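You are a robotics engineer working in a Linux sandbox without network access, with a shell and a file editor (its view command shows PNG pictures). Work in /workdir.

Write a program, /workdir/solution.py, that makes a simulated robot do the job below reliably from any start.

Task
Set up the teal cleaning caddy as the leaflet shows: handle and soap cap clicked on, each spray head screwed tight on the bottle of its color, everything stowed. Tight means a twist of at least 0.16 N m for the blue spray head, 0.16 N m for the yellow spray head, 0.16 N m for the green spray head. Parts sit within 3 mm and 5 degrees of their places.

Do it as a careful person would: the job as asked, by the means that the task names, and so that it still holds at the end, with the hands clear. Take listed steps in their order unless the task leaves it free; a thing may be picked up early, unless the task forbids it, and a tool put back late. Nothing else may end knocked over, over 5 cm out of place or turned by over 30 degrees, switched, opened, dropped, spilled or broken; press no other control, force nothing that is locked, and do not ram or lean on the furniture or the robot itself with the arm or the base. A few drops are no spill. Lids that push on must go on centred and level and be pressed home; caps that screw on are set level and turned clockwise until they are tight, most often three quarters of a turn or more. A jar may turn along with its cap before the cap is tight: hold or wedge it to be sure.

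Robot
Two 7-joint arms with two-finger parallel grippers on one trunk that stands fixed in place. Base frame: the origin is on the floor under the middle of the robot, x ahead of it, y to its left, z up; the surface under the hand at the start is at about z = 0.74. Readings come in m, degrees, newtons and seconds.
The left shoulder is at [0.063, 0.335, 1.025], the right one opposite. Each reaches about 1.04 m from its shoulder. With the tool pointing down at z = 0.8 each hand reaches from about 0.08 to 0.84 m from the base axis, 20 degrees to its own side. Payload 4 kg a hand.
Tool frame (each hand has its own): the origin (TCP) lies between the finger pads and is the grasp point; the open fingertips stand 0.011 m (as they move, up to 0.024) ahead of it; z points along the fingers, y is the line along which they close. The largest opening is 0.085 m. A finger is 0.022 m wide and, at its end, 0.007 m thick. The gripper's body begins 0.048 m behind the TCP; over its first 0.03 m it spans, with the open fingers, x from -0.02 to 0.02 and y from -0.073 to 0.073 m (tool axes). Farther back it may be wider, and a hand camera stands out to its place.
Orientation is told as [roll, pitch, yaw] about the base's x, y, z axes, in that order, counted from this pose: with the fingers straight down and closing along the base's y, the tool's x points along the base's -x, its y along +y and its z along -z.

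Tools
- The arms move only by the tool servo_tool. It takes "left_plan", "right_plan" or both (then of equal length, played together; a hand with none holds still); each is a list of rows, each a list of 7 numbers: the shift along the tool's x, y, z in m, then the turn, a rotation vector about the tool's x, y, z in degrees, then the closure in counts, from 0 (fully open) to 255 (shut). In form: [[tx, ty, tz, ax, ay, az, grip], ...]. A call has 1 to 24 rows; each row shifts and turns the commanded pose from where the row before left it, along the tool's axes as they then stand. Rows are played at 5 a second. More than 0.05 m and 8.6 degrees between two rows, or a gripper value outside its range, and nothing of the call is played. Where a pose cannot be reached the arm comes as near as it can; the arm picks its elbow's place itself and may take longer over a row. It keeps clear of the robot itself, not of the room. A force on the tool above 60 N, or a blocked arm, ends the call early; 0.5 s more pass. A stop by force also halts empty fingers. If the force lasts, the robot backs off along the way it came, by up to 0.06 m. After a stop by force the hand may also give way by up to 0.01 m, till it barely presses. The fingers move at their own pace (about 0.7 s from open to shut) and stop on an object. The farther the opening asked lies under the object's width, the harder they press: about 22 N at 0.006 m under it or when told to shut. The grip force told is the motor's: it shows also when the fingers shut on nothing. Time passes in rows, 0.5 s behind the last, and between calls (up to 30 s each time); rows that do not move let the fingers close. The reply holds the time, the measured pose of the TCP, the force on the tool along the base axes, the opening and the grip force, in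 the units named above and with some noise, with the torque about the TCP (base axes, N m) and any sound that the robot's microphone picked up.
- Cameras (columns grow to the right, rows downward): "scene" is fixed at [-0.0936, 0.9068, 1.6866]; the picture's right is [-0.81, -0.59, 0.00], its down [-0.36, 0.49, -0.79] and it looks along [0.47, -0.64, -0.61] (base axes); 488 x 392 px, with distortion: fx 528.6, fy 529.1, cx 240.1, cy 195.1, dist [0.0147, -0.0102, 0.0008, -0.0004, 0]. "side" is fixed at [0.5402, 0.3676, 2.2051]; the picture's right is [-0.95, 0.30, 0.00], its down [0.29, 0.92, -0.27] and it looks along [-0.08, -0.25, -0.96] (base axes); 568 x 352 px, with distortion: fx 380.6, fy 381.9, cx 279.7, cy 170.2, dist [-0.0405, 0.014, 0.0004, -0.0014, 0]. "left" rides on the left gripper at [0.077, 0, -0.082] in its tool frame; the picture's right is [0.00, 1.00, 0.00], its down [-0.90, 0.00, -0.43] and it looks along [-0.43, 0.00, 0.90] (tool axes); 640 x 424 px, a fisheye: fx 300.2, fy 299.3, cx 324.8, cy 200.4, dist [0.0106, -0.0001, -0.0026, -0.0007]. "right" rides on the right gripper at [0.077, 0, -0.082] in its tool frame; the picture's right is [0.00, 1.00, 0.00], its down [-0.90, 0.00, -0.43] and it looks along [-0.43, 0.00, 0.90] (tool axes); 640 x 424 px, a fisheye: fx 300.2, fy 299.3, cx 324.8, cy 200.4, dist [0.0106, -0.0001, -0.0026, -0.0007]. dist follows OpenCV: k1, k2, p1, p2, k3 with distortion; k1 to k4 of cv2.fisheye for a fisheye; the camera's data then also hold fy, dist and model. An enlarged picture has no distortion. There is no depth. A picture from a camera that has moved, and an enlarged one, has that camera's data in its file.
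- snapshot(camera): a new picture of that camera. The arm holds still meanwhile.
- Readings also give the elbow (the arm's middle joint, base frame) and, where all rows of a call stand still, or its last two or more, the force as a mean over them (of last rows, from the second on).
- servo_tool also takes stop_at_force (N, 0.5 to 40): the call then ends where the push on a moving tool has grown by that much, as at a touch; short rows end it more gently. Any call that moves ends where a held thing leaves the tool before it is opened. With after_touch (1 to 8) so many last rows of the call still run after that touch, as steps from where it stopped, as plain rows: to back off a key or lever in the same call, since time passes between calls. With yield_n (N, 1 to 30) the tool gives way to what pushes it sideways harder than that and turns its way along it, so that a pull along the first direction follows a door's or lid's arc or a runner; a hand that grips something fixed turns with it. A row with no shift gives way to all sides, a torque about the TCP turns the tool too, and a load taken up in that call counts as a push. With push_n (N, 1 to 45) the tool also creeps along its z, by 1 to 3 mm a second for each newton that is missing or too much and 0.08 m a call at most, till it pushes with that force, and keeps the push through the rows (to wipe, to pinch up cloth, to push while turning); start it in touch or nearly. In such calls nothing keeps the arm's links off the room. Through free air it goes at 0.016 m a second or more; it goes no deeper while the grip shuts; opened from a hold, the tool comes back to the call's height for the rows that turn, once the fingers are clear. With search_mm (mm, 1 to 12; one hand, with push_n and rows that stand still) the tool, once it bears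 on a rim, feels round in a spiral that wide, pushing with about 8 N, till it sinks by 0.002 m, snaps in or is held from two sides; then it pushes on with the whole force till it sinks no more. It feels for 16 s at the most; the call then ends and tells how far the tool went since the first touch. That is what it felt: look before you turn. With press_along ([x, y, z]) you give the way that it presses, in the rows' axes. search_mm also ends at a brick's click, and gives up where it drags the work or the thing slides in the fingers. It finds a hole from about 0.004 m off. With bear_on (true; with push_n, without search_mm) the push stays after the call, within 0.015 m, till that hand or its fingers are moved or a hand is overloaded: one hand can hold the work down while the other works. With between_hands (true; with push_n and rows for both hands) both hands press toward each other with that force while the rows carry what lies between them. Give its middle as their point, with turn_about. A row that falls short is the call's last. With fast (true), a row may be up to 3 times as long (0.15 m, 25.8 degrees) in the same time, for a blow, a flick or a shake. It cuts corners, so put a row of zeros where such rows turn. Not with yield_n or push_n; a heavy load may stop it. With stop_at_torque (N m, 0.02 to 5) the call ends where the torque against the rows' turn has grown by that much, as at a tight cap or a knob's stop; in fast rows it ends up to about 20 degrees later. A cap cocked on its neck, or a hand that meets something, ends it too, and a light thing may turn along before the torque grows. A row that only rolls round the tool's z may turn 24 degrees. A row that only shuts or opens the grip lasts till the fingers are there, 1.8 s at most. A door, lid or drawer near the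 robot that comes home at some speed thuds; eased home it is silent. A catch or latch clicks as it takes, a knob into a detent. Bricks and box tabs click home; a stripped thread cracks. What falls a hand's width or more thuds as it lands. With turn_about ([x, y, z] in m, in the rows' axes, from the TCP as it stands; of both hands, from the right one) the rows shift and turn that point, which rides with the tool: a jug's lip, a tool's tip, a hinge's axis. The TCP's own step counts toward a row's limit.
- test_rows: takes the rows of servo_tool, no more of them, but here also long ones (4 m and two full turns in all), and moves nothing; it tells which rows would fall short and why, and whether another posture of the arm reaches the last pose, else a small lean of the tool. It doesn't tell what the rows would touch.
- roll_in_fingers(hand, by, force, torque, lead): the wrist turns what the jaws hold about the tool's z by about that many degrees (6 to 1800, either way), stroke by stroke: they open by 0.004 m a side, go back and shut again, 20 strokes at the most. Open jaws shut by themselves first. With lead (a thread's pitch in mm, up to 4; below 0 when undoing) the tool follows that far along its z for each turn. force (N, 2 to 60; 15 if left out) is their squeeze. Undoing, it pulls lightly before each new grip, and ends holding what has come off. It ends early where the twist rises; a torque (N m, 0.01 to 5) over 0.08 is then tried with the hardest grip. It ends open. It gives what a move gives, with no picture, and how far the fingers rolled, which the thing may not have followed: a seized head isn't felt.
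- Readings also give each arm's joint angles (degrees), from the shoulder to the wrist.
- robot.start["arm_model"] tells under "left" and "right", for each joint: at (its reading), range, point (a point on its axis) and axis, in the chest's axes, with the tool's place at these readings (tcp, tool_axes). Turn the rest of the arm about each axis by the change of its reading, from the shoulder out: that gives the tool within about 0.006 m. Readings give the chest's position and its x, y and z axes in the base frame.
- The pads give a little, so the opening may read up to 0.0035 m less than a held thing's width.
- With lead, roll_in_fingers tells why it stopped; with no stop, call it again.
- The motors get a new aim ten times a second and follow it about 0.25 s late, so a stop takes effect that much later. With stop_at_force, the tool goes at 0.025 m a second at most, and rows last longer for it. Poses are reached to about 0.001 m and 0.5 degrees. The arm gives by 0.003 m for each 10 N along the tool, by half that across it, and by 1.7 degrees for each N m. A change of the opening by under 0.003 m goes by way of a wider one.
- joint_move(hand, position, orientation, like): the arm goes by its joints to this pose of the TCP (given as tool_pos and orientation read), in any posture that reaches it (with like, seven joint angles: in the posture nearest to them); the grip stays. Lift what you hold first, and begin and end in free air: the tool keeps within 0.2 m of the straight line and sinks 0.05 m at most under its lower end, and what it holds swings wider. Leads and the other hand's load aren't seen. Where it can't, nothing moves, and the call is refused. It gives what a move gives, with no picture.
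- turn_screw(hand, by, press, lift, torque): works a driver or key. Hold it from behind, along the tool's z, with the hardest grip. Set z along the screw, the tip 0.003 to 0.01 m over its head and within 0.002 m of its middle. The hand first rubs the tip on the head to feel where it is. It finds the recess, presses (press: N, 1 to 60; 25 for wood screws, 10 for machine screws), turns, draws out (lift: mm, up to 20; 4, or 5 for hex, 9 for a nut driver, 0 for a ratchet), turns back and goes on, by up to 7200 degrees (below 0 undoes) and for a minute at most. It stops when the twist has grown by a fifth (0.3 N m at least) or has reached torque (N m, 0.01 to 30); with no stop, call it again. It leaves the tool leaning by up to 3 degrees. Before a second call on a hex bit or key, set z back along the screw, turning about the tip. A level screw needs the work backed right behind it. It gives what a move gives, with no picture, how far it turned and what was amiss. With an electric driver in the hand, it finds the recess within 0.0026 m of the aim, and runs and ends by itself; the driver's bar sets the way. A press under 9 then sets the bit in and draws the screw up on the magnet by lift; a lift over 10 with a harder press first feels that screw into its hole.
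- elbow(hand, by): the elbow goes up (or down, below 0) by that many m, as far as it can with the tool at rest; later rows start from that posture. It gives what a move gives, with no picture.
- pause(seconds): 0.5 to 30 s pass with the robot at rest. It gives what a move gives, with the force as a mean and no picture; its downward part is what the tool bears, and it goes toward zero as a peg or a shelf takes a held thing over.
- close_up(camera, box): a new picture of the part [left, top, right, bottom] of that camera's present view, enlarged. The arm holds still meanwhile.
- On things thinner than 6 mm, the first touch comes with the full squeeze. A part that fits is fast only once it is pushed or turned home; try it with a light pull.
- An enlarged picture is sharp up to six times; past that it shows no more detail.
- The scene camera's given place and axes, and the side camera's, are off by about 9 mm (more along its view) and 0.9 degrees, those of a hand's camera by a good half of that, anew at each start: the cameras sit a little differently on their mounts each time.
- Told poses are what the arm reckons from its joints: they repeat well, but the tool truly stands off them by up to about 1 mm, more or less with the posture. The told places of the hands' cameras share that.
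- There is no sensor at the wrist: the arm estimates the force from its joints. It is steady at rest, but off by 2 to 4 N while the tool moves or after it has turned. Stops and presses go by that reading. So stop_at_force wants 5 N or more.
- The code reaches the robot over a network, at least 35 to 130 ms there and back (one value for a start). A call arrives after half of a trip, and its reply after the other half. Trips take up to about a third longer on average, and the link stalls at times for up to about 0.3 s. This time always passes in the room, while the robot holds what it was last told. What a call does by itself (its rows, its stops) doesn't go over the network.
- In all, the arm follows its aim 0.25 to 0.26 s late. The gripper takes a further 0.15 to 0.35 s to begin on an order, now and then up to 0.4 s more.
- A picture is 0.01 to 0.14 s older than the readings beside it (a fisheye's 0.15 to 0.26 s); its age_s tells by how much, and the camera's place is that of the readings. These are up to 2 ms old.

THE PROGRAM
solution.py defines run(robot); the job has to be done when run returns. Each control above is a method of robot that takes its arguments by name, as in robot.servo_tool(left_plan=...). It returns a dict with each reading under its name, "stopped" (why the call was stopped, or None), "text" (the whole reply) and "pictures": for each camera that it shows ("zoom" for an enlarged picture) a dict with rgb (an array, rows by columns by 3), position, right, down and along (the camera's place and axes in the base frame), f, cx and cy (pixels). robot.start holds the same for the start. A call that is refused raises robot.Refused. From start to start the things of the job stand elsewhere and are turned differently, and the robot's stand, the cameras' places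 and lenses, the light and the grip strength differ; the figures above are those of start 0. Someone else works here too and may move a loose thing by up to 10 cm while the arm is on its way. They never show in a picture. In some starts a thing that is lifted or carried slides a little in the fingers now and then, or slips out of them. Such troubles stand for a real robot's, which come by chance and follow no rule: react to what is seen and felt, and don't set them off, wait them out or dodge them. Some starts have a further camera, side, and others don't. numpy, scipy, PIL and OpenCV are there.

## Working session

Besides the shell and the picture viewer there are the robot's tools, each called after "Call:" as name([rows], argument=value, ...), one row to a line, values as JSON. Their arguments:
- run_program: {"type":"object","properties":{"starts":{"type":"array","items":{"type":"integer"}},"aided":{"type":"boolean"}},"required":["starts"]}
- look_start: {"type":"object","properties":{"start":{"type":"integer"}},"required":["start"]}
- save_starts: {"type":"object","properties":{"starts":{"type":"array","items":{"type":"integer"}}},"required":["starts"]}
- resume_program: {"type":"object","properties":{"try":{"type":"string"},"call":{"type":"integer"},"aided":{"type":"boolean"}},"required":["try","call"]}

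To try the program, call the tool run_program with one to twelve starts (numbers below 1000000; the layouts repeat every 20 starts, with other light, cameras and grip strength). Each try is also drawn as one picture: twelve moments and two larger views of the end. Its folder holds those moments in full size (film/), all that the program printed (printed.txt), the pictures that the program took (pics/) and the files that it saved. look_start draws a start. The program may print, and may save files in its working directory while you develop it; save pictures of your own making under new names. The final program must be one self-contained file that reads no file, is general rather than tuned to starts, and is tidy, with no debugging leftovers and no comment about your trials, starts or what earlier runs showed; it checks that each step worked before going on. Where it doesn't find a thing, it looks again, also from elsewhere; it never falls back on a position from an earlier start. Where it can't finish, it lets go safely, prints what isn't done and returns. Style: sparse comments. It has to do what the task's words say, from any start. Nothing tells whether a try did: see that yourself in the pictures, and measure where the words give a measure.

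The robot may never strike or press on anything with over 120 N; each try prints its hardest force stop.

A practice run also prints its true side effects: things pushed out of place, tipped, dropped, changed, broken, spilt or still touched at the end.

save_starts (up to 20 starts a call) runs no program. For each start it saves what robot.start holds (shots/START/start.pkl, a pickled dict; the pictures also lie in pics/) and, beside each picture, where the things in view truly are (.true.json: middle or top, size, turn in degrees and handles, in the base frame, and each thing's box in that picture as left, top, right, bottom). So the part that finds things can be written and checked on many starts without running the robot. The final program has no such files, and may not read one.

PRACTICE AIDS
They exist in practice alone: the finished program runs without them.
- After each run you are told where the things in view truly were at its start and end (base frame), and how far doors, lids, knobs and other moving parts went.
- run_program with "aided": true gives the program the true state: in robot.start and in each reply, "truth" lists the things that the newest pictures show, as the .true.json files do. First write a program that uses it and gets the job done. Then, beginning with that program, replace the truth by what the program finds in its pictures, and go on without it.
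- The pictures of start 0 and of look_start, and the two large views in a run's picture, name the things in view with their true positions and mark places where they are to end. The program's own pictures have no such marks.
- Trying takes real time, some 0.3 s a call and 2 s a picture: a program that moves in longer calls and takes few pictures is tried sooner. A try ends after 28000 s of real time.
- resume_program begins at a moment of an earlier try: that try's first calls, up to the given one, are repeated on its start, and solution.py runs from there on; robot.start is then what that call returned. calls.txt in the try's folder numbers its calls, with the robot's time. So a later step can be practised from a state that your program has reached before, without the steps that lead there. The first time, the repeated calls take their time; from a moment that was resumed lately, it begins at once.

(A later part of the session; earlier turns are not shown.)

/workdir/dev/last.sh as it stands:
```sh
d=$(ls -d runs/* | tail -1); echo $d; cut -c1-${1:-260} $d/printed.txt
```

Call:
run_program(starts=[20,21,22,23,24,25,27,28,29,31,32,36], aided=true)

```text
start 20: the program ran to its end; ended at 6 s after 6 calls; force stops 0; side effects: none; picture: runs/016_start20/film.png
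truly, at the start (base frame, m): cleaning caddy middle [0.5, 0.025, 0.77], turned 6.0 degrees; blue spray bottle middle [0.57, 0.207, 0.808], turned 3.0 degrees; yellow spray bottle middle [0.652, 0.196, 0.808], turned 115.0 degrees; green spray bottle middle [0.405, 0.234, 0.808], turned 29.0 degrees; dryer sheet box middle [0.587, -0.112, 0.79], turned 0.0 degrees; eraser pad middle [0.609, -0.339, 0.787], turned 116.0 degrees; soap bottle middle [0.439, -0.203, 0.791], turned -124.0 degrees; trash bag roll middle [0.454, -0.12, 0.787], turned -40.0 degrees; scrub brush middle [0.522, -0.204, 0.789], turned -97.0 degrees; caddy handle middle [0.577, -0.444, 0.826], turned -2.0 degrees; blue spray head middle [0.599, 0.365, 0.84], turned -94.0 degrees; yellow spray head middle [0.683, 0.359, 0.84], turned -94.0 degrees; green spray head middle [0.768, 0.354, 0.84], turned -94.0 degrees; soap cap middle [0.599, -0.25, 0.75], turned 100.0 degrees; slotted holder middle [0.577, -0.442, 0.758], turned -92.0 degrees; leaflet middle [0.771, -0.091, 0.873], turned -92.0 degrees
truly, at the end (base frame, m): cleaning caddy middle [0.5, 0.025, 0.77], turned 6.0 degrees; blue spray bottle middle [0.57, 0.207, 0.808], turned 3.0 degrees; yellow spray bottle middle [0.652, 0.196, 0.808], turned 115.0 degrees; green spray bottle middle [0.405, 0.234, 0.808], turned 29.0 degrees; dryer sheet box middle [0.587, -0.112, 0.79], turned 0.0 degrees; eraser pad middle [0.609, -0.339, 0.787], turned 116.0 degrees; soap bottle middle [0.439, -0.203, 0.791], turned -124.0 degrees; trash bag roll middle [0.454, -0.12, 0.787], turned -40.0 degrees; scrub brush middle [0.522, -0.204, 0.789], turned -97.0 degrees; caddy handle middle [0.577, -0.444, 0.826], turned -2.0 degrees; blue spray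 head middle [0.599, 0.365, 0.84], turned -94.0 degrees; yellow spray head middle [0.683, 0.359, 0.84], turned -94.0 degrees; green spray head middle [0.768, 0.354, 0.84], turned -94.0 degrees; soap cap middle [0.599, -0.25, 0.75], turned 100.0 degrees; slotted holder middle [0.577, -0.442, 0.758], turned -92.0 degrees; drying stand middle [0.683, 0.346, 0.8], turned -94.0 degrees
 l [0.4201, 0.4004, 1.1009] [0.0, 0.0, 40.1] F [0.34, 0.34, 1.87] T [-0.22, -0.19, -0.1] w 0.0852 0.0 q7 -175.2 {}
 r [0.4202, -0.3998, 1.1002] [-0.1, -0.2, -40.0] F [0.85, 0.89, 0.64] T [-0.18, 0.16, -0.08] w 0.0852 0.1 q7 135.9 {}
 l [0.4538, 0.3816, 1.1034] [0.0, 0.0, 61.0] F [1.3, -1.1, 0.6] T [0.02, 0.09, -0.18] w 0.0852 0.0 q7 -175.4 {}
 r [0.4587, -0.3783, 1.1041] [-0.3, 0.5, -64.0] F [-0.5, 0.9, 1.1] T [-0.33, 0.04, 0.1] w 0.0852 0.0 q7 107.2 {}

start 21: the program ran to its end; ended at 8 s after 6 calls; force stops 0; side effects: none; picture: runs/016_start21/film.png
truly, at the start (base frame, m): cleaning caddy middle [0.592, -0.041, 0.77], turned -92.0 degrees; blue spray bottle middle [0.481, 0.204, 0.808], turned -113.0 degrees; yellow spray bottle middle [0.702, 0.196, 0.808], turned -88.0 degrees; green spray bottle middle [0.597, 0.159, 0.808], turned -41.0 degrees; dryer sheet box middle [0.739, -0.131, 0.79], turned 82.0 degrees; eraser pad middle [0.519, -0.234, 0.787], turned 156.0 degrees; soap bottle middle [0.451, -0.043, 0.791], turned -123.0 degrees; trash bag roll middle [0.773, -0.518, 0.787], turned -2.0 degrees; scrub brush middle [0.69, -0.271, 0.789], turned 10.0 degrees; caddy handle middle [0.648, -0.427, 0.826], turned -2.0 degrees; blue spray head middle [0.575, 0.357, 0.84], turned -82.0 degrees; yellow spray head middle [0.659, 0.37, 0.84],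 turned -82.0 degrees; green spray head middle [0.743, 0.382, 0.84], turned -82.0 degrees; soap cap middle [0.555, -0.298, 0.75], turned 60.0 degrees; drying stand middle [0.661, 0.357, 0.8], turned -82.0 degrees
truly, at the end (base frame, m): cleaning caddy middle [0.592, -0.041, 0.77], turned -92.0 degrees; blue spray bottle middle [0.481, 0.204, 0.808], turned -113.0 degrees; yellow spray bottle middle [0.702, 0.196, 0.808], turned -88.0 degrees; green spray bottle middle [0.597, 0.159, 0.808], turned -41.0 degrees; dryer sheet box middle [0.739, -0.131, 0.79], turned 82.0 degrees; eraser pad middle [0.519, -0.234, 0.787], turned 156.0 degrees; soap bottle middle [0.451, -0.043, 0.791], turned -123.0 degrees; trash bag roll middle [0.773, -0.518, 0.787], turned -2.0 degrees; scrub brush middle [0.69, -0.271, 0.789], turned 10.0 degrees; caddy handle middle [0.648, -0.427, 0.826], turned -2.0 degrees; blue spray head middle [0.575, 0.357, 0.84], turned -82.0 degrees; yellow spray head middle [0.659, 0.37, 0.84], turned -82.0 degrees; green spray head middle [0.743, 0.382, 0.84], turned -82.0 degrees; soap cap middle [0.555, -0.298, 0.75], turned 60.0 degrees; drying stand middle [0.661, 0.357, 0.8], turned -82.0 degrees; slotted holder middle [0.648, -0.425, 0.758], turned -92.0 degrees
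 l [0.4199, 0.4001, 1.099] [-0.3, -0.1, 40.2] F [-0.77, -0.53, -1.41] T [-0.14, -0.17, 0.25] w 0.0853 0.1 q7 149.1 {}
 r [0.4205, -0.4003, 1.0998] [0.0, 0.3, -39.7] F [1.28, -2.95, 0.0] T [0.35, 0.35, -0.09] w 0.0853 0.0 q7 146.0 {}
 l [0.6001, 0.2992, 1.1186] [-0.1, -0.2, 149.9] F [-2.11, -0.7, -1.14] T [-0.19, -0.17, 0.36] w 0.0853 0.0 q7 27.5 {}
 r [0.6002, -0.3007, 1.1196] [0.2, -0.1, -150.3] F [1.71, -6.63, 2.44] T [0.72, 0.32, -0.28] w 0.0853 0.0 q7 22.9 {}

start 22: the program ran to its end; ended at 8 s after 6 calls; force stops 0; side effects: none; picture: runs/016_start22/film.png
truly, at the start (base frame, m): cleaning caddy middle [0.511, -0.035, 0.77], turned -90.0 degrees; blue spray bottle middle [0.33, 0.271, 0.808], turned 7.0 degrees; yellow spray bottle middle [0.767, 0.262, 0.808], turned 96.0 degrees; green spray bottle middle [0.464, 0.182, 0.808], turned -6.0 degrees; dryer sheet box middle [0.552, -0.235, 0.79], turned -82.0 degrees; eraser pad middle [0.389, -0.074, 0.787], turned -171.0 degrees; soap bottle middle [0.352, 0.077, 0.791], turned -145.0 degrees; trash bag roll middle [0.648, -0.482, 0.787], turned -64.0 degrees; scrub brush middle [0.642, -0.159, 0.789], turned 141.0 degrees; caddy handle middle [0.648, -0.384, 0.826], turned 18.0 degrees; blue spray head middle [0.415, 0.299, 0.84], turned -90.0 degrees; yellow spray head middle [0.5, 0.299, 0.84], turned -90.0 degrees; green spray head middle [0.585, 0.3, 0.84], turned -90.0 degrees; soap cap middle [0.347, -0.164, 0.75], turned 115.0 degrees; drying stand middle [0.5, 0.286, 0.8], turned -90.0 degrees
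truly, at the end (base frame, m): cleaning caddy middle [0.511, -0.035, 0.77], turned -90.0 degrees; blue spray bottle middle [0.33, 0.271, 0.808], turned 7.0 degrees; yellow spray bottle middle [0.767, 0.262, 0.808], turned 96.0 degrees; green spray bottle middle [0.464, 0.182, 0.808], turned -6.0 degrees; dryer sheet box middle [0.552, -0.235, 0.79], turned -82.0 degrees; eraser pad middle [0.389, -0.074, 0.787], turned -171.0 degrees; soap bottle middle [0.352, 0.077, 0.791], turned -145.0 degrees; trash bag roll middle [0.648, -0.482, 0.787], turned -64.0 degrees; scrub brush middle [0.642, -0.159, 0.789], turned 141.0 degrees; caddy handle middle [0.648, -0.384, 0.826], turned 18.0 degrees; blue spray head middle [0.415, 0.299, 0.84], turned -90.0 degrees; yellow spray head middle [0.5, 0.299, 0.84], turned -90.0 degrees; green spray head middle [0.585, 0.3, 0.84], turned -90.0 degrees; soap cap middle [0.347, -0.164, 0.75], turned 115.0 degrees; drying stand middle [0.5, 0.286, 0.8], turned -90.0 degrees; slotted holder middle [0.647, -0.383, 0.758], turned -72.0 degrees
 l [0.42, 0.3994, 1.0998] [0.1, 0.1, 40.2] F [0.71, -1.97, 0.71] T [0.11, 0.09, 0.05] w 0.0853 0.1 q7 131.8 {}
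 r [0.4198, -0.4005, 1.1004] [-0.1, 0.0, -40.1] F [0.81, -1.01, -1.16] T [0.17, 0.05, -0.2] w 0.0853 0.0 q7 136.8 {}
 l [0.5991, 0.2995, 1.1202] [0.2, -0.1, 149.8] F [0.89, -0.78, 0.93] T [-0.34, 0.0, -0.05] w 0.0853 0.0 q7 16.1 {}
 r [0.6002, -0.2988, 1.1199] [0.1, 0.3, -149.9] F [2.13, -2.02, -2.89] T [0.41, 0.18, -0.25] w 0.0853 0.1 q7 17.9 {}

start 23: the program ran to its end; ended at 8 s after 6 calls; force stops 0; side effects: none; picture: runs/016_start23/film.png
truly, at the start (base frame, m): cleaning caddy middle [0.535, 0.052, 0.77], turned -156.0 degrees; blue spray bottle middle [0.856, 0.3, 0.808], turned -46.0 degrees; yellow spray bottle middle [0.582, 0.255, 0.808], turned -124.0 degrees; green spray bottle middle [0.479, 0.252, 0.808], turned -7.0 degrees; dryer sheet box middle [0.482, -0.189, 0.79], turned 86.0 degrees; eraser pad middle [0.422, -0.275, 0.787], turned 79.0 degrees; soap bottle middle [0.56, -0.132, 0.791], turned 169.0 degrees; trash bag roll middle [0.4, -0.219, 0.787], turned 63.0 degrees; scrub brush middle [0.639, -0.121, 0.789], turned -178.0 degrees; caddy handle middle [0.512, -0.367, 0.826], turned -4.0 degrees; blue spray head middle [0.474, 0.397, 0.84], turned -95.0 degrees; yellow spray head middle [0.559, 0.389, 0.84], turned -95.0 degrees; green spray head middle [0.643, 0.381, 0.84], turned -95.0 degrees; soap cap middle [0.543, -0.518, 0.75], turned 146.0 degrees; slotted holder middle [0.512, -0.366, 0.758], turned -94.0 degrees; drying stand middle [0.558, 0.376, 0.8], turned -95.0 degrees
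truly, at the end (base frame, m): cleaning caddy middle [0.535, 0.052, 0.77], turned -156.0 degrees; blue spray bottle middle [0.856, 0.3, 0.808], turned -46.0 degrees; yellow spray bottle middle [0.582, 0.255, 0.808], turned -124.0 degrees; green spray bottle middle [0.479, 0.252, 0.808], turned -7.0 degrees; dryer sheet box middle [0.482, -0.189, 0.79], turned 86.0 degrees; eraser pad middle [0.422, -0.275, 0.787], turned 79.0 degrees; soap bottle middle [0.56, -0.132, 0.791], turned 169.0 degrees; trash bag roll middle [0.4, -0.219, 0.787], turned 63.0 degrees; scrub brush middle [0.639, -0.121, 0.789], turned -178.0 degrees; caddy handle middle [0.512, -0.367, 0.826], turned -4.0 degrees; blue spray head middle [0.474, 0.397, 0.84], turned -95.0 degrees; yellow spray head middle [0.559, 0.389, 0.84], turned -95.0 degrees; green spray head middle [0.643, 0.381, 0.84], turned -95.0 degrees; soap cap middle [0.543, -0.518, 0.75], turned 146.0 degrees; drying stand middle [0.558, 0.376, 0.8], turned -95.0 degrees; slotted holder middle [0.512, -0.366, 0.758], turned -94.0 degrees
 l [0.4198, 0.4006, 1.1003] [0.0, 0.1, 40.0] F [-0.97, -1.16, 0.14] T [-0.03, -0.25, -0.09] w 0.0852 0.1 q7 150.4 {}
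 r [0.4205, -0.3997, 1.1] [0.1, 0.2, -39.9] F [-1.04, 1.6, -0.55] T [-0.34, -0.1, 0.19] w 0.0852 0.1 q7 148.6 {}
 l [0.6005, 0.2989, 1.1199] [-0.3, -0.1, 150.1] F [-2.28, -1.83, 2.1] T [-0.26, -0.37, -0.47] w 0.0852 0.0 q7 29.1 {}
 r [0.5995, -0.3006, 1.1197] [0.1, 0.1, -150.0] F [-2.71, 2.12, 0.56] T [-0.62, -0.63, 0.37] w 0.0852 0.0 q7 26.5 {}

start 24: the program ran to its end; ended at 8 s after 6 calls; force stops 0; side effects: none; picture: runs/016_start24/film.png
truly, at the start (base frame, m): cleaning caddy middle [0.476, 0.099, 0.77], turned -5.0 degrees; blue spray bottle middle [0.355, 0.36, 0.808], turned 69.0 degrees; yellow spray bottle middle [0.544, 0.252, 0.808], turned 102.0 degrees; green spray bottle middle [0.454, 0.255, 0.808], turned 78.0 degrees; dryer sheet box middle [0.534, -0.092, 0.79], turned -100.0 degrees; eraser pad middle [0.483, -0.19, 0.787], turned 28.0 degrees; soap bottle middle [0.43, -0.058, 0.791], turned 40.0 degrees; trash bag roll middle [0.745, -0.196, 0.787], turned 69.0 degrees; scrub brush middle [0.579, -0.201, 0.789], turned 104.0 degrees; caddy handle middle [0.598, -0.376, 0.826], turned 11.0 degrees; blue spray head middle [0.54, 0.39, 0.84], turned -55.0 degrees; yellow spray head middle [0.609, 0.439, 0.84], turned -55.0 degrees; green spray head middle [0.679, 0.487, 0.84], turned -55.0 degrees; soap cap middle [0.608, -0.061, 0.75], turned 95.0 degrees; drying stand middle [0.617, 0.428, 0.8], turned -55.0 degrees; leaflet middle [0.776, 0.08, 0.873], turned -93.0 degrees
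truly, at the end (base frame, m): cleaning caddy middle [0.476, 0.099, 0.77], turned -5.0 degrees; blue spray bottle middle [0.355, 0.36, 0.808], turned 69.0 degrees; yellow spray bottle middle [0.544, 0.252, 0.808], turned 102.0 degrees; green spray bottle middle [0.454, 0.255, 0.808], turned 78.0 degrees; dryer sheet box middle [0.534, -0.092, 0.79], turned -100.0 degrees; eraser pad middle [0.483, -0.19, 0.787], turned 28.0 degrees; soap bottle middle [0.43, -0.058, 0.791], turned 40.0 degrees; trash bag roll middle [0.745, -0.196, 0.787], turned 69.0 degrees; scrub brush middle [0.579, -0.201, 0.789], turned 104.0 degrees; caddy handle middle [0.598, -0.376, 0.826], turned 11.0 degrees; blue spray head middle [0.54, 0.39, 0.84], turned -55.0 degrees; yellow spray head middle [0.609, 0.439, 0.84], turned -55.0 degrees; green spray head middle [0.679, 0.487, 0.84], turned -55.0 degrees; soap cap middle [0.608, -0.061, 0.75], turned 95.0 degrees; drying stand middle [0.617, 0.428, 0.8], turned -55.0 degrees; slotted holder middle [0.598, -0.374, 0.758], turned -79.0 degrees
 l [0.4201, 0.4002, 1.1001] [-0.1, 0.0, 40.1] F [-0.74, -0.77, 2.19] T [-0.03, -0.12, -0.01] w 0.0853 0.1 q7 142.2 {}
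 r [0.4195, -0.4001, 1.1001] [0.0, 0.0, -40.1] F [2.78, -2.55, -1.03] T [0.21, 0.13, 0.16] w 0.0853 0.0 q7 155.3 {}
 l [0.5996, 0.2997, 1.1191] [0.0, 0.0, 150.0] F [-0.74, -0.09, 4.59] T [-0.22, -0.31, -0.12] w 0.0853 0.0 q7 20.2 {}
 r [0.5994, -0.2998, 1.1192] [0.2, -0.2, -149.9] F [5.37, -2.58, -0.79] T [0.49, 0.54, 0.76] w 0.0853 0.0 q7 42.3 {}

start 25: the program ran to its end; ended at 8 s after 6 calls; force stops 0; side effects: none; picture: runs/016_start25/film.png
truly, at the start (base frame, m): cleaning caddy middle [0.579, 0.045, 0.77], turned 88.0 degrees; blue spray bottle middle [0.417, 0.074, 0.808], turned 82.0 degrees; yellow spray bottle middle [0.733, 0.337, 0.808], turned -90.0 degrees; green spray bottle middle [0.412, 0.236, 0.808], turned 161.0 degrees; dryer sheet box middle [0.68, -0.241, 0.79], turned 148.0 degrees; eraser pad middle [0.6, -0.241, 0.787], turned -145.0 degrees; soap bottle middle [0.409, -0.107, 0.791], turned -138.0 degrees; trash bag roll middle [0.43, -0.026, 0.787], turned 148.0 degrees; scrub brush middle [0.454, -0.51, 0.789], turned 126.0 degrees; caddy handle middle [0.667, -0.371, 0.826], turned -2.0 degrees; blue spray head middle [0.476, 0.378, 0.84], turned -90.0 degrees; yellow spray head middle [0.561, 0.378, 0.84], turned -90.0 degrees; green spray head middle [0.646, 0.378, 0.84], turned -90.0 degrees; soap cap middle [0.461, -0.28, 0.75], turned -61.0 degrees; drying stand middle [0.561, 0.365, 0.8], turned -90.0 degrees
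truly, at the end (base frame, m): cleaning caddy middle [0.579, 0.045, 0.77], turned 88.0 degrees; blue spray bottle middle [0.417, 0.074, 0.808], turned 82.0 degrees; yellow spray bottle middle [0.733, 0.337, 0.808], turned -90.0 degrees; green spray bottle middle [0.412, 0.236, 0.808], turned 161.0 degrees; dryer sheet box middle [0.68, -0.241, 0.79], turned 148.0 degrees; eraser pad middle [0.6, -0.241, 0.787], turned -145.0 degrees; soap bottle middle [0.409, -0.107, 0.791], turned -138.0 degrees; trash bag roll middle [0.43, -0.026, 0.787], turned 148.0 degrees; scrub brush middle [0.454, -0.51, 0.789], turned 126.0 degrees; caddy handle middle [0.667, -0.371, 0.826], turned -2.0 degrees; blue spray head middle [0.476, 0.378, 0.84], turned -90.0 degrees; yellow spray head middle [0.561, 0.378, 0.84], turned -90.0 degrees; green spray head middle [0.646, 0.378, 0.84], turned -90.0 degrees; soap cap middle [0.461, -0.28, 0.75], turned -61.0 degrees; drying stand middle [0.561, 0.365, 0.8], turned -90.0 degrees; slotted holder middle [0.667, -0.369, 0.758], turned -92.0 degrees
 l [0.42, 0.4004, 1.1002] [-0.1, 0.0, 39.8] F [-0.59, 1.53, 0.26] T [-0.24, -0.02, -0.12] w 0.0853 0.1 q7 148.3 {}
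 r [0.4193, -0.4006, 1.1003] [-0.1, 0.0, -40.0] F [1.97, -0.55, 0.66] T [0.08, 0.31, -0.01] w 0.0853 0.0 q7 143.9 {}
 l [0.601, 0.3003, 1.1197] [0.1, -0.2, 150.3] F [-2.83, 2.33, 0.49] T [-0.74, -0.29, -0.57] w 0.0853 0.1 q7 25.7 {}
 r [0.6001, -0.2991, 1.12] [-0.1, 0.1, -150.2] F [1.4, -2.54, 2.65] T [0.36, 0.32, 0.02] w 0.0853 0.2 q7 21.3 {}

start 27: the program ran to its end; ended at 8 s after 6 calls; force stops 0; side effects: none; picture: runs/016_start27/film.png
truly, at the start (base frame, m): cleaning caddy middle [0.638, 0.104, 0.77], turned -84.0 degrees; blue spray bottle middle [0.48, -0.035, 0.808], turned 33.0 degrees; yellow spray bottle middle [0.466, 0.184, 0.808], turned 132.0 degrees; green spray bottle middle [0.485, 0.296, 0.808], turned -77.0 degrees; dryer sheet box middle [0.603, -0.164, 0.79], turned 19.0 degrees; eraser pad middle [0.72, -0.117, 0.787], turned 92.0 degrees; soap bottle middle [0.459, 0.11, 0.791], turned -88.0 degrees; trash bag roll middle [0.661, -0.098, 0.787], turned 88.0 degrees; scrub brush middle [0.498, -0.347, 0.789], turned -154.0 degrees; caddy handle middle [0.67, -0.315, 0.826], turned -27.0 degrees; blue spray head middle [0.603, 0.471, 0.84], turned -118.0 degrees; yellow spray head middle [0.678, 0.431, 0.84], turned -118.0 degrees; green spray head middle [0.753, 0.391, 0.84], turned -118.0 degrees; soap cap middle [0.503, -0.208, 0.75], turned -133.0 degrees; slotted holder middle [0.671, -0.313, 0.758], turned -117.0 degrees
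truly, at the end (base frame, m): cleaning caddy middle [0.638, 0.104, 0.77], turned -84.0 degrees; blue spray bottle middle [0.48, -0.035, 0.808], turned 33.0 degrees; yellow spray bottle middle [0.466, 0.184, 0.808], turned 132.0 degrees; green spray bottle middle [0.485, 0.296, 0.808], turned -77.0 degrees; dryer sheet box middle [0.603, -0.164, 0.79], turned 19.0 degrees; eraser pad middle [0.72, -0.117, 0.787], turned 92.0 degrees; soap bottle middle [0.459, 0.11, 0.791], turned -88.0 degrees; trash bag roll middle [0.661, -0.098, 0.787], turned 88.0 degrees; scrub brush middle [0.498, -0.347, 0.789], turned -154.0 degrees; caddy handle middle [0.67, -0.315, 0.826], turned -27.0 degrees; blue spray head middle [0.603, 0.471, 0.84], turned -118.0 degrees; yellow spray head middle [0.678, 0.431, 0.84], turned -118.0 degrees; green spray head middle [0.753, 0.391, 0.84], turned -118.0 degrees; soap cap middle [0.503, -0.208, 0.75], turned -133.0 degrees; drying stand middle [0.672, 0.419, 0.8], turned -118.0 degrees; slotted holder middle [0.671, -0.313, 0.758], turned -117.0 degrees
 l [0.4199, 0.4, 1.0995] [-0.3, 0.0, 39.9] F [-3.22, -2.07, -3.38] T [0.31, -0.37, -0.05] w 0.0852 0.0 q7 113.9 {}
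 r [0.4194, -0.3999, 1.1006] [-0.2, -0.1, -40.1] F [1.0, 0.07, -0.37] T [-0.03, 0.15, 0.06] w 0.0852 0.0 q7 148.7 {}
 l [0.6002, 0.3003, 1.1192] [0.1, -0.3, 149.8] F [-8.18, -0.81, -8.26] T [0.06, -1.08, -0.24] w 0.0852 0.0 q7 13.0 {}
 r [0.6004, -0.2995, 1.1204] [-0.3, 0.0, -149.8] F [0.43, 0.45, -4.07] T [0.18, -0.09, 0.17] w 0.0852 0.1 q7 27.6 {}

start 28: the program ran to its end; ended at 8 s after 6 calls; force stops 0; side effects: none; picture: runs/016_start28/film.png
truly, at the start (base frame, m): cleaning caddy middle [0.672, 0.04, 0.77], turned -90.0 degrees; blue spray bottle middle [0.506, 0.191, 0.808], turned -42.0 degrees; yellow spray bottle middle [0.527, 0.006, 0.808], turned 161.0 degrees; green spray bottle middle [0.534, 0.415, 0.808], turned 56.0 degrees; dryer sheet box middle [0.728, -0.211, 0.79], turned 68.0 degrees; eraser pad middle [0.858, -0.299, 0.787], turned 58.0 degrees; soap bottle middle [0.557, -0.135, 0.791], turned 107.0 degrees; trash bag roll middle [0.76, -0.329, 0.787], turned 130.0 degrees; scrub brush middle [0.528, -0.267, 0.789], turned -89.0 degrees; caddy handle middle [0.616, -0.398, 0.826], turned 0.0 degrees; blue spray head middle [0.664, 0.308, 0.84], turned -89.0 degrees; yellow spray head middle [0.749, 0.31, 0.84], turned -89.0 degrees; green spray head middle [0.834, 0.311, 0.84], turned -89.0 degrees; soap cap middle [0.766, -0.477, 0.75], turned -135.0 degrees; slotted holder middle [0.616, -0.397, 0.758], turned -90.0 degrees
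truly, at the end (base frame, m): cleaning caddy middle [0.672, 0.04, 0.77], turned -90.0 degrees; blue spray bottle middle [0.506, 0.191, 0.808], turned -42.0 degrees; yellow spray bottle middle [0.527, 0.006, 0.808], turned 161.0 degrees; green spray bottle middle [0.534, 0.415, 0.808], turned 56.0 degrees; dryer sheet box middle [0.728, -0.211, 0.79], turned 68.0 degrees; eraser pad middle [0.858, -0.299, 0.787], turned 58.0 degrees; soap bottle middle [0.557, -0.135, 0.791], turned 107.0 degrees; trash bag roll middle [0.76, -0.329, 0.787], turned 130.0 degrees; scrub brush middle [0.528, -0.267, 0.789], turned -89.0 degrees; caddy handle middle [0.616, -0.398, 0.826], turned 0.0 degrees; blue spray head middle [0.664, 0.308, 0.84], turned -89.0 degrees; yellow spray head middle [0.749, 0.31, 0.84], turned -89.0 degrees; green spray head middle [0.834, 0.311, 0.84], turned -89.0 degrees; soap cap middle [0.766, -0.477, 0.75], turned -135.0 degrees; drying stand middle [0.749, 0.296, 0.8], turned -89.0 degrees; slotted holder middle [0.616, -0.397, 0.758], turned -90.0 degrees
 l [0.4199, 0.3997, 1.0999] [-0.1, 0.1, 40.0] F [2.78, 1.75, 1.23] T [-0.31, 0.11, 0.26] w 0.0852 0.1 q7 141.6 {}
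 r [0.4198, -0.3997, 1.1004] [0.2, 0.0, -39.8] F [-0.96, 0.35, -0.29] T [-0.04, 0.1, -0.07] w 0.0852 0.0 q7 147.4 {}
 l [0.6003, 0.2996, 1.1187] [0.2, -0.1, 150.1] F [2.47, 3.59, -0.16] T [-0.57, 0.22, 0.0] w 0.0852 0.0 q7 19.8 {}
 r [0.6003, -0.3002, 1.1191] [0.2, -0.1, -150.2] F [-1.72, 0.92, -1.34] T [-0.08, -0.16, -0.2] w 0.0852 0.0 q7 24.5 {}

start 29: the program ran to its end; ended at 8 s after 6 calls; force stops 0; side effects: none; picture: runs/016_start29/film.png
truly, at the start (base frame, m): cleaning caddy middle [0.497, -0.104, 0.77], turned -91.0 degrees; blue spray bottle middle [0.703, 0.231, 0.808], turned -71.0 degrees; yellow spray bottle middle [0.575, 0.108, 0.808], turned 36.0 degrees; green spray bottle middle [0.418, 0.124, 0.808], turned 168.0 degrees; dryer sheet box middle [0.477, -0.595, 0.79], turned 28.0 degrees; eraser pad middle [0.548, -0.367, 0.787], turned -141.0 degrees; soap bottle middle [0.378, -0.334, 0.791], turned 53.0 degrees; trash bag roll middle [0.714, -0.341, 0.787], turned 142.0 degrees; scrub brush middle [0.642, -0.192, 0.789], turned 67.0 degrees; caddy handle middle [0.498, -0.464, 0.826], turned -8.0 degrees; blue spray head middle [0.396, 0.33, 0.84], turned -101.0 degrees; yellow spray head middle [0.479, 0.313, 0.84], turned -101.0 degrees; green spray head middle [0.562, 0.296, 0.84], turned -101.0 degrees; soap cap middle [0.354, -0.085, 0.75], turned -9.0 degrees; slotted holder middle [0.498, -0.462, 0.758], turned -98.0 degrees; drying stand middle [0.476, 0.3, 0.8], turned -101.0 degrees
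truly, at the end (base frame, m): cleaning caddy middle [0.497, -0.104, 0.77], turned -91.0 degrees; blue spray bottle middle [0.703, 0.231, 0.808], turned -71.0 degrees; yellow spray bottle middle [0.575, 0.108, 0.808], turned 36.0 degrees; green spray bottle middle [0.418, 0.124, 0.808], turned 168.0 degrees; dryer sheet box middle [0.477, -0.595, 0.79], turned 28.0 degrees; eraser pad middle [0.548, -0.367, 0.787], turned -141.0 degrees; soap bottle middle [0.378, -0.334, 0.791], turned 53.0 degrees; trash bag roll middle [0.714, -0.341, 0.787], turned 142.0 degrees; scrub brush middle [0.642, -0.192, 0.789], turned 67.0 degrees; caddy handle middle [0.498, -0.464, 0.826], turned -8.0 degrees; blue spray head middle [0.396, 0.33, 0.84], turned -101.0 degrees; yellow spray head middle [0.479, 0.313, 0.84], turned -101.0 degrees; green spray head middle [0.562, 0.296, 0.84], turned -101.0 degrees; soap cap middle [0.354, -0.085, 0.75], turned -9.0 degrees; drying stand middle [0.476, 0.3, 0.8], turned -101.0 degrees; slotted holder middle [0.498, -0.462, 0.758], turned -98.0 degrees
 l [0.42, 0.4002, 1.0995] [-0.3, 0.1, 39.8] F [-0.14, 0.12, -0.57] T [0.01, 0.03, 0.25] w 0.0853 0.0 q7 152.1 {}
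 r [0.42, -0.4001, 1.1007] [-0.1, 0.2, -39.8] F [-1.07, 0.65, 0.12] T [-0.24, 0.15, 0.39] w 0.0853 0.1 q7 123.4 {}
 l [0.6007, 0.3002, 1.119] [0.0, -0.4, 149.9] F [2.4, -1.89, -3.05] T [0.29, 0.56, 0.36] w 0.0853 0.1 q7 32.6 {}
 r [0.6, -0.3007, 1.1201] [0.1, 0.2, -150.2] F [-3.16, -0.85, 1.46] T [-0.58, -0.17, 0.76] w 0.0853 0.0 q7 13.8 {}

start 31: the program ran to its end; ended at 8 s after 6 calls; force stops 0; side effects: none; picture: runs/016_start31/film.png
truly, at the start (base frame, m): cleaning caddy middle [0.556, 0.108, 0.77], turned -94.0 degrees; blue spray bottle middle [0.813, 0.468, 0.808], turned -49.0 degrees; yellow spray bottle middle [0.401, 0.124, 0.808], turned -21.0 degrees; green spray bottle middle [0.579, 0.357, 0.808], turned -178.0 degrees; dryer sheet box middle [0.739, -0.168, 0.79], turned -137.0 degrees; eraser pad middle [0.433, -0.101, 0.787], turned 126.0 degrees; soap bottle middle [0.439, -0.203, 0.791], turned -178.0 degrees; trash bag roll middle [0.547, -0.404, 0.787], turned 27.0 degrees; scrub brush middle [0.699, -0.02, 0.789], turned -85.0 degrees; caddy handle middle [0.534, -0.294, 0.826], turned 0.0 degrees; blue spray head middle [0.475, 0.463, 0.84], turned -88.0 degrees; yellow spray head middle [0.56, 0.466, 0.84], turned -88.0 degrees; green spray head middle [0.645, 0.468, 0.84], turned -88.0 degrees; soap cap middle [0.663, -0.111, 0.75], turned -136.0 degrees; slotted holder middle [0.534, -0.293, 0.758], turned -90.0 degrees; drying stand middle [0.56, 0.453, 0.8], turned -88.0 degrees
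truly, at the end (base frame, m): cleaning caddy middle [0.556, 0.108, 0.77], turned -94.0 degrees; blue spray bottle middle [0.813, 0.468, 0.808], turned -49.0 degrees; yellow spray bottle middle [0.401, 0.124, 0.808], turned -21.0 degrees; green spray bottle middle [0.579, 0.357, 0.808], turned -178.0 degrees; dryer sheet box middle [0.739, -0.168, 0.79], turned -137.0 degrees; eraser pad middle [0.433, -0.101, 0.787], turned 126.0 degrees; soap bottle middle [0.439, -0.203, 0.791], turned -178.0 degrees; trash bag roll middle [0.547, -0.404, 0.787], turned 27.0 degrees; scrub brush middle [0.699, -0.02, 0.789], turned -85.0 degrees; caddy handle middle [0.534, -0.294, 0.826], turned 0.0 degrees; blue spray head middle [0.475, 0.463, 0.84], turned -88.0 degrees; yellow spray head middle [0.56, 0.466, 0.84], turned -88.0 degrees; green spray head middle [0.645, 0.468, 0.84], turned -88.0 degrees; soap cap middle [0.663, -0.111, 0.75], turned -136.0 degrees; slotted holder middle [0.534, -0.293, 0.758], turned -90.0 degrees; drying stand middle [0.56, 0.453, 0.8], turned -88.0 degrees
 l [0.4198, 0.4, 1.0996] [-0.2, 0.0, 40.0] F [-0.32, -1.2, -2.0] T [0.24, -0.04, 0.04] w 0.0853 0.0 q7 148.5 {}
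 r [0.42, -0.4003, 1.1008] [0.0, -0.3, -40.0] F [-0.67, -0.07, 0.33] T [-0.04, -0.07, -0.1] w 0.0853 0.0 q7 147.9 {}
 l [0.6, 0.3001, 1.1203] [-0.2, 0.0, 150.1] F [-3.29, -3.82, -5.6] T [0.61, -0.47, 0.08] w 0.0853 0.1 q7 26.3 {}
 r [0.6003, -0.2991, 1.1199] [-0.4, -0.1, -150.0] F [-3.63, 0.11, -0.58] T [0.1, -0.75, -0.02] w 0.0853 0.0 q7 25.8 {}

start 32: the program ran to its end; ended at 8 s after 6 calls; force stops 0; side effects: none; picture: runs/016_start32/film.png
truly, at the start (base frame, m): cleaning caddy middle [0.511, 0.065, 0.77], turned -90.0 degrees; blue spray bottle middle [0.402, 0.282, 0.808], turned -110.0 degrees; yellow spray bottle middle [0.523, 0.283, 0.808], turned 26.0 degrees; green spray bottle middle [0.36, 0.19, 0.808], turned 30.0 degrees; dryer sheet box middle [0.643, 0.051, 0.79], turned -107.0 degrees; eraser pad middle [0.556, -0.419, 0.787], turned 2.0 degrees; soap bottle middle [0.333, -0.015, 0.791], turned -87.0 degrees; trash bag roll middle [0.511, -0.172, 0.787], turned 12.0 degrees; scrub brush middle [0.434, -0.114, 0.789], turned 147.0 degrees; caddy handle middle [0.45, -0.332, 0.826], turned -4.0 degrees; blue spray head middle [0.383, 0.478, 0.84], turned -95.0 degrees; yellow spray head middle [0.468, 0.471, 0.84], turned -95.0 degrees; green spray head middle [0.552, 0.463, 0.84], turned -95.0 degrees; soap cap middle [0.647, -0.033, 0.75], turned 137.0 degrees; slotted holder middle [0.45, -0.33, 0.758], turned -94.0 degrees; leaflet middle [0.785, 0.065, 0.873], turned -90.0 degrees
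truly, at the end (base frame, m): cleaning caddy middle [0.511, 0.065, 0.77], turned -90.0 degrees; blue spray bottle middle [0.402, 0.282, 0.808], turned -110.0 degrees; yellow spray bottle middle [0.523, 0.283, 0.808], turned 26.0 degrees; green spray bottle middle [0.36, 0.19, 0.808], turned 30.0 degrees; dryer sheet box middle [0.643, 0.051, 0.79], turned -107.0 degrees; eraser pad middle [0.556, -0.419, 0.787], turned 2.0 degrees; soap bottle middle [0.333, -0.015, 0.791], turned -87.0 degrees; trash bag roll middle [0.511, -0.172, 0.787], turned 12.0 degrees; scrub brush middle [0.434, -0.114, 0.789], turned 147.0 degrees; caddy handle middle [0.45, -0.332, 0.826], turned -4.0 degrees; blue spray head middle [0.383, 0.478, 0.84], turned -95.0 degrees; yellow spray head middle [0.468, 0.471, 0.84], turned -95.0 degrees; green spray head middle [0.552, 0.463, 0.84], turned -95.0 degrees; soap cap middle [0.647, -0.033, 0.75], turned 137.0 degrees; slotted holder middle [0.45, -0.33, 0.758], turned -94.0 degrees; drying stand middle [0.466, 0.457, 0.8], turned -95.0 degrees
 l [0.4199, 0.3999, 1.1007] [-0.1, 0.2, 39.7] F [-0.91, 0.55, 2.97] T [0.0, -0.07, -0.09] w 0.0851 0.0 q7 125.7 {}
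 r [0.42, -0.4002, 1.1003] [0.1, 0.1, -40.0] F [-1.19, -1.33, -1.54] T [0.26, 0.11, 0.21] w 0.0851 0.0 q7 151.0 {}
 l [0.6002, 0.3011, 1.1197] [-0.1, -0.2, 150.0] F [-3.31, 1.97, 5.81] T [-0.31, -0.34, -0.17] w 0.0851 0.0 q7 14.3 {}
 r [0.5997, -0.2999, 1.1191] [0.3, -0.2, -150.1] F [0.18, -2.79, -3.75] T [0.59, 0.86, 0.32] w 0.0851 0.1 q7 31.0 {}

start 36: the program ran to its end; ended at 6 s after 6 calls; force stops 0; side effects: none; picture: runs/016_start36/film.png
truly, at the start (base frame, m): cleaning caddy middle [0.582, 0.107, 0.77], turned -155.0 degrees; blue spray bottle middle [0.849, 0.383, 0.808], turned 92.0 degrees; yellow spray bottle middle [0.612, 0.3, 0.808], turned 70.0 degrees; green spray bottle middle [0.449, 0.304, 0.808], turned -57.0 degrees; dryer sheet box middle [0.743, -0.152, 0.79], turned -79.0 degrees; eraser pad middle [0.841, -0.218, 0.787], turned 0.0 degrees; soap bottle middle [0.465, -0.111, 0.791], turned -98.0 degrees; trash bag roll middle [0.658, -0.124, 0.787], turned 166.0 degrees; scrub brush middle [0.555, -0.104, 0.789], turned -99.0 degrees; caddy handle middle [0.724, -0.35, 0.826], turned -22.0 degrees; blue spray head middle [0.531, 0.434, 0.84], turned -91.0 degrees; yellow spray head middle [0.616, 0.432, 0.84], turned -91.0 degrees; green spray head middle [0.701, 0.43, 0.84], turned -91.0 degrees; soap cap middle [0.583, -0.167, 0.75], turned -137.0 degrees; drying stand middle [0.616, 0.419, 0.8], turned -91.0 degrees
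truly, at the end (base frame, m): cleaning caddy middle [0.582, 0.107, 0.77], turned -155.0 degrees; blue spray bottle middle [0.849, 0.383, 0.808], turned 92.0 degrees; yellow spray bottle middle [0.612, 0.3, 0.808], turned 70.0 degrees; green spray bottle middle [0.449, 0.304, 0.808], turned -57.0 degrees; dryer sheet box middle [0.743, -0.152, 0.79], turned -79.0 degrees; eraser pad middle [0.841, -0.218, 0.787], turned 0.0 degrees; soap bottle middle [0.465, -0.111, 0.791], turned -98.0 degrees; trash bag roll middle [0.658, -0.124, 0.787], turned 166.0 degrees; scrub brush middle [0.555, -0.104, 0.789], turned -99.0 degrees; caddy handle middle [0.724, -0.35, 0.826], turned -22.0 degrees; blue spray head middle [0.531, 0.434, 0.84], turned -91.0 degrees; yellow spray head middle [0.616, 0.432, 0.84], turned -91.0 degrees; green spray head middle [0.701, 0.43, 0.84], turned -91.0 degrees; soap cap middle [0.583, -0.167, 0.75], turned -137.0 degrees; drying stand middle [0.616, 0.419, 0.8], turned -91.0 degrees; slotted holder middle [0.724, -0.348, 0.758], turned -112.0 degrees
 l [0.4194, 0.4006, 1.0996] [-0.2, 0.1, 40.2] F [-1.67, 1.06, 0.47] T [-0.13, -0.3, 0.0] w 0.0853 0.1 q7 151.4 {}
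 r [0.42, -0.3995, 1.0997] [0.0, 0.1, -40.2] F [-0.52, -2.68, -1.76] T [0.74, -0.03, 0.02] w 0.0853 0.1 q7 -175.5 {}
 l [0.4585, 0.3783, 1.1036] [0.4, -0.1, 63.6] F [-1.2, 0.7, -0.2] T [-0.18, -0.37, -0.03] w 0.0853 0.1 q7 123.5 {}
 r [0.4538, -0.3817, 1.1036] [0.0, 0.0, -61.0] F [-2.3, -1.2, -2.1] T [0.44, -0.04, 0.07] w 0.0853 0.1 q7 -175.4 {}
```

```bash
cd /workdir; sh dev/last.sh
```

```text
runs/016_start36
 l [0.4194, 0.4006, 1.0996] [-0.2, 0.1, 40.2] F [-1.67, 1.06, 0.47] T [-0.13, -0.3, 0.0] w 0.0853 0.1 q7 151.4 {}
 r [0.42, -0.3995, 1.0997] [0.0, 0.1, -40.2] F [-0.52, -2.68, -1.76] T [0.74, -0.03, 0.02] w 0.0853 0.1 q7 -175.5 {}
 l [0.4585, 0.3783, 1.1036] [0.4, -0.1, 63.6] F [-1.2, 0.7, -0.2] T [-0.18, -0.37, -0.03] w 0.0853 0.1 q7 123.5 {}
 r [0.4538, -0.3817, 1.1036] [0.0, 0.0, -61.0] F [-2.3, -1.2, -2.1] T [0.44, -0.04, 0.07] w 0.0853 0.1 q7 -175.4 {}
```

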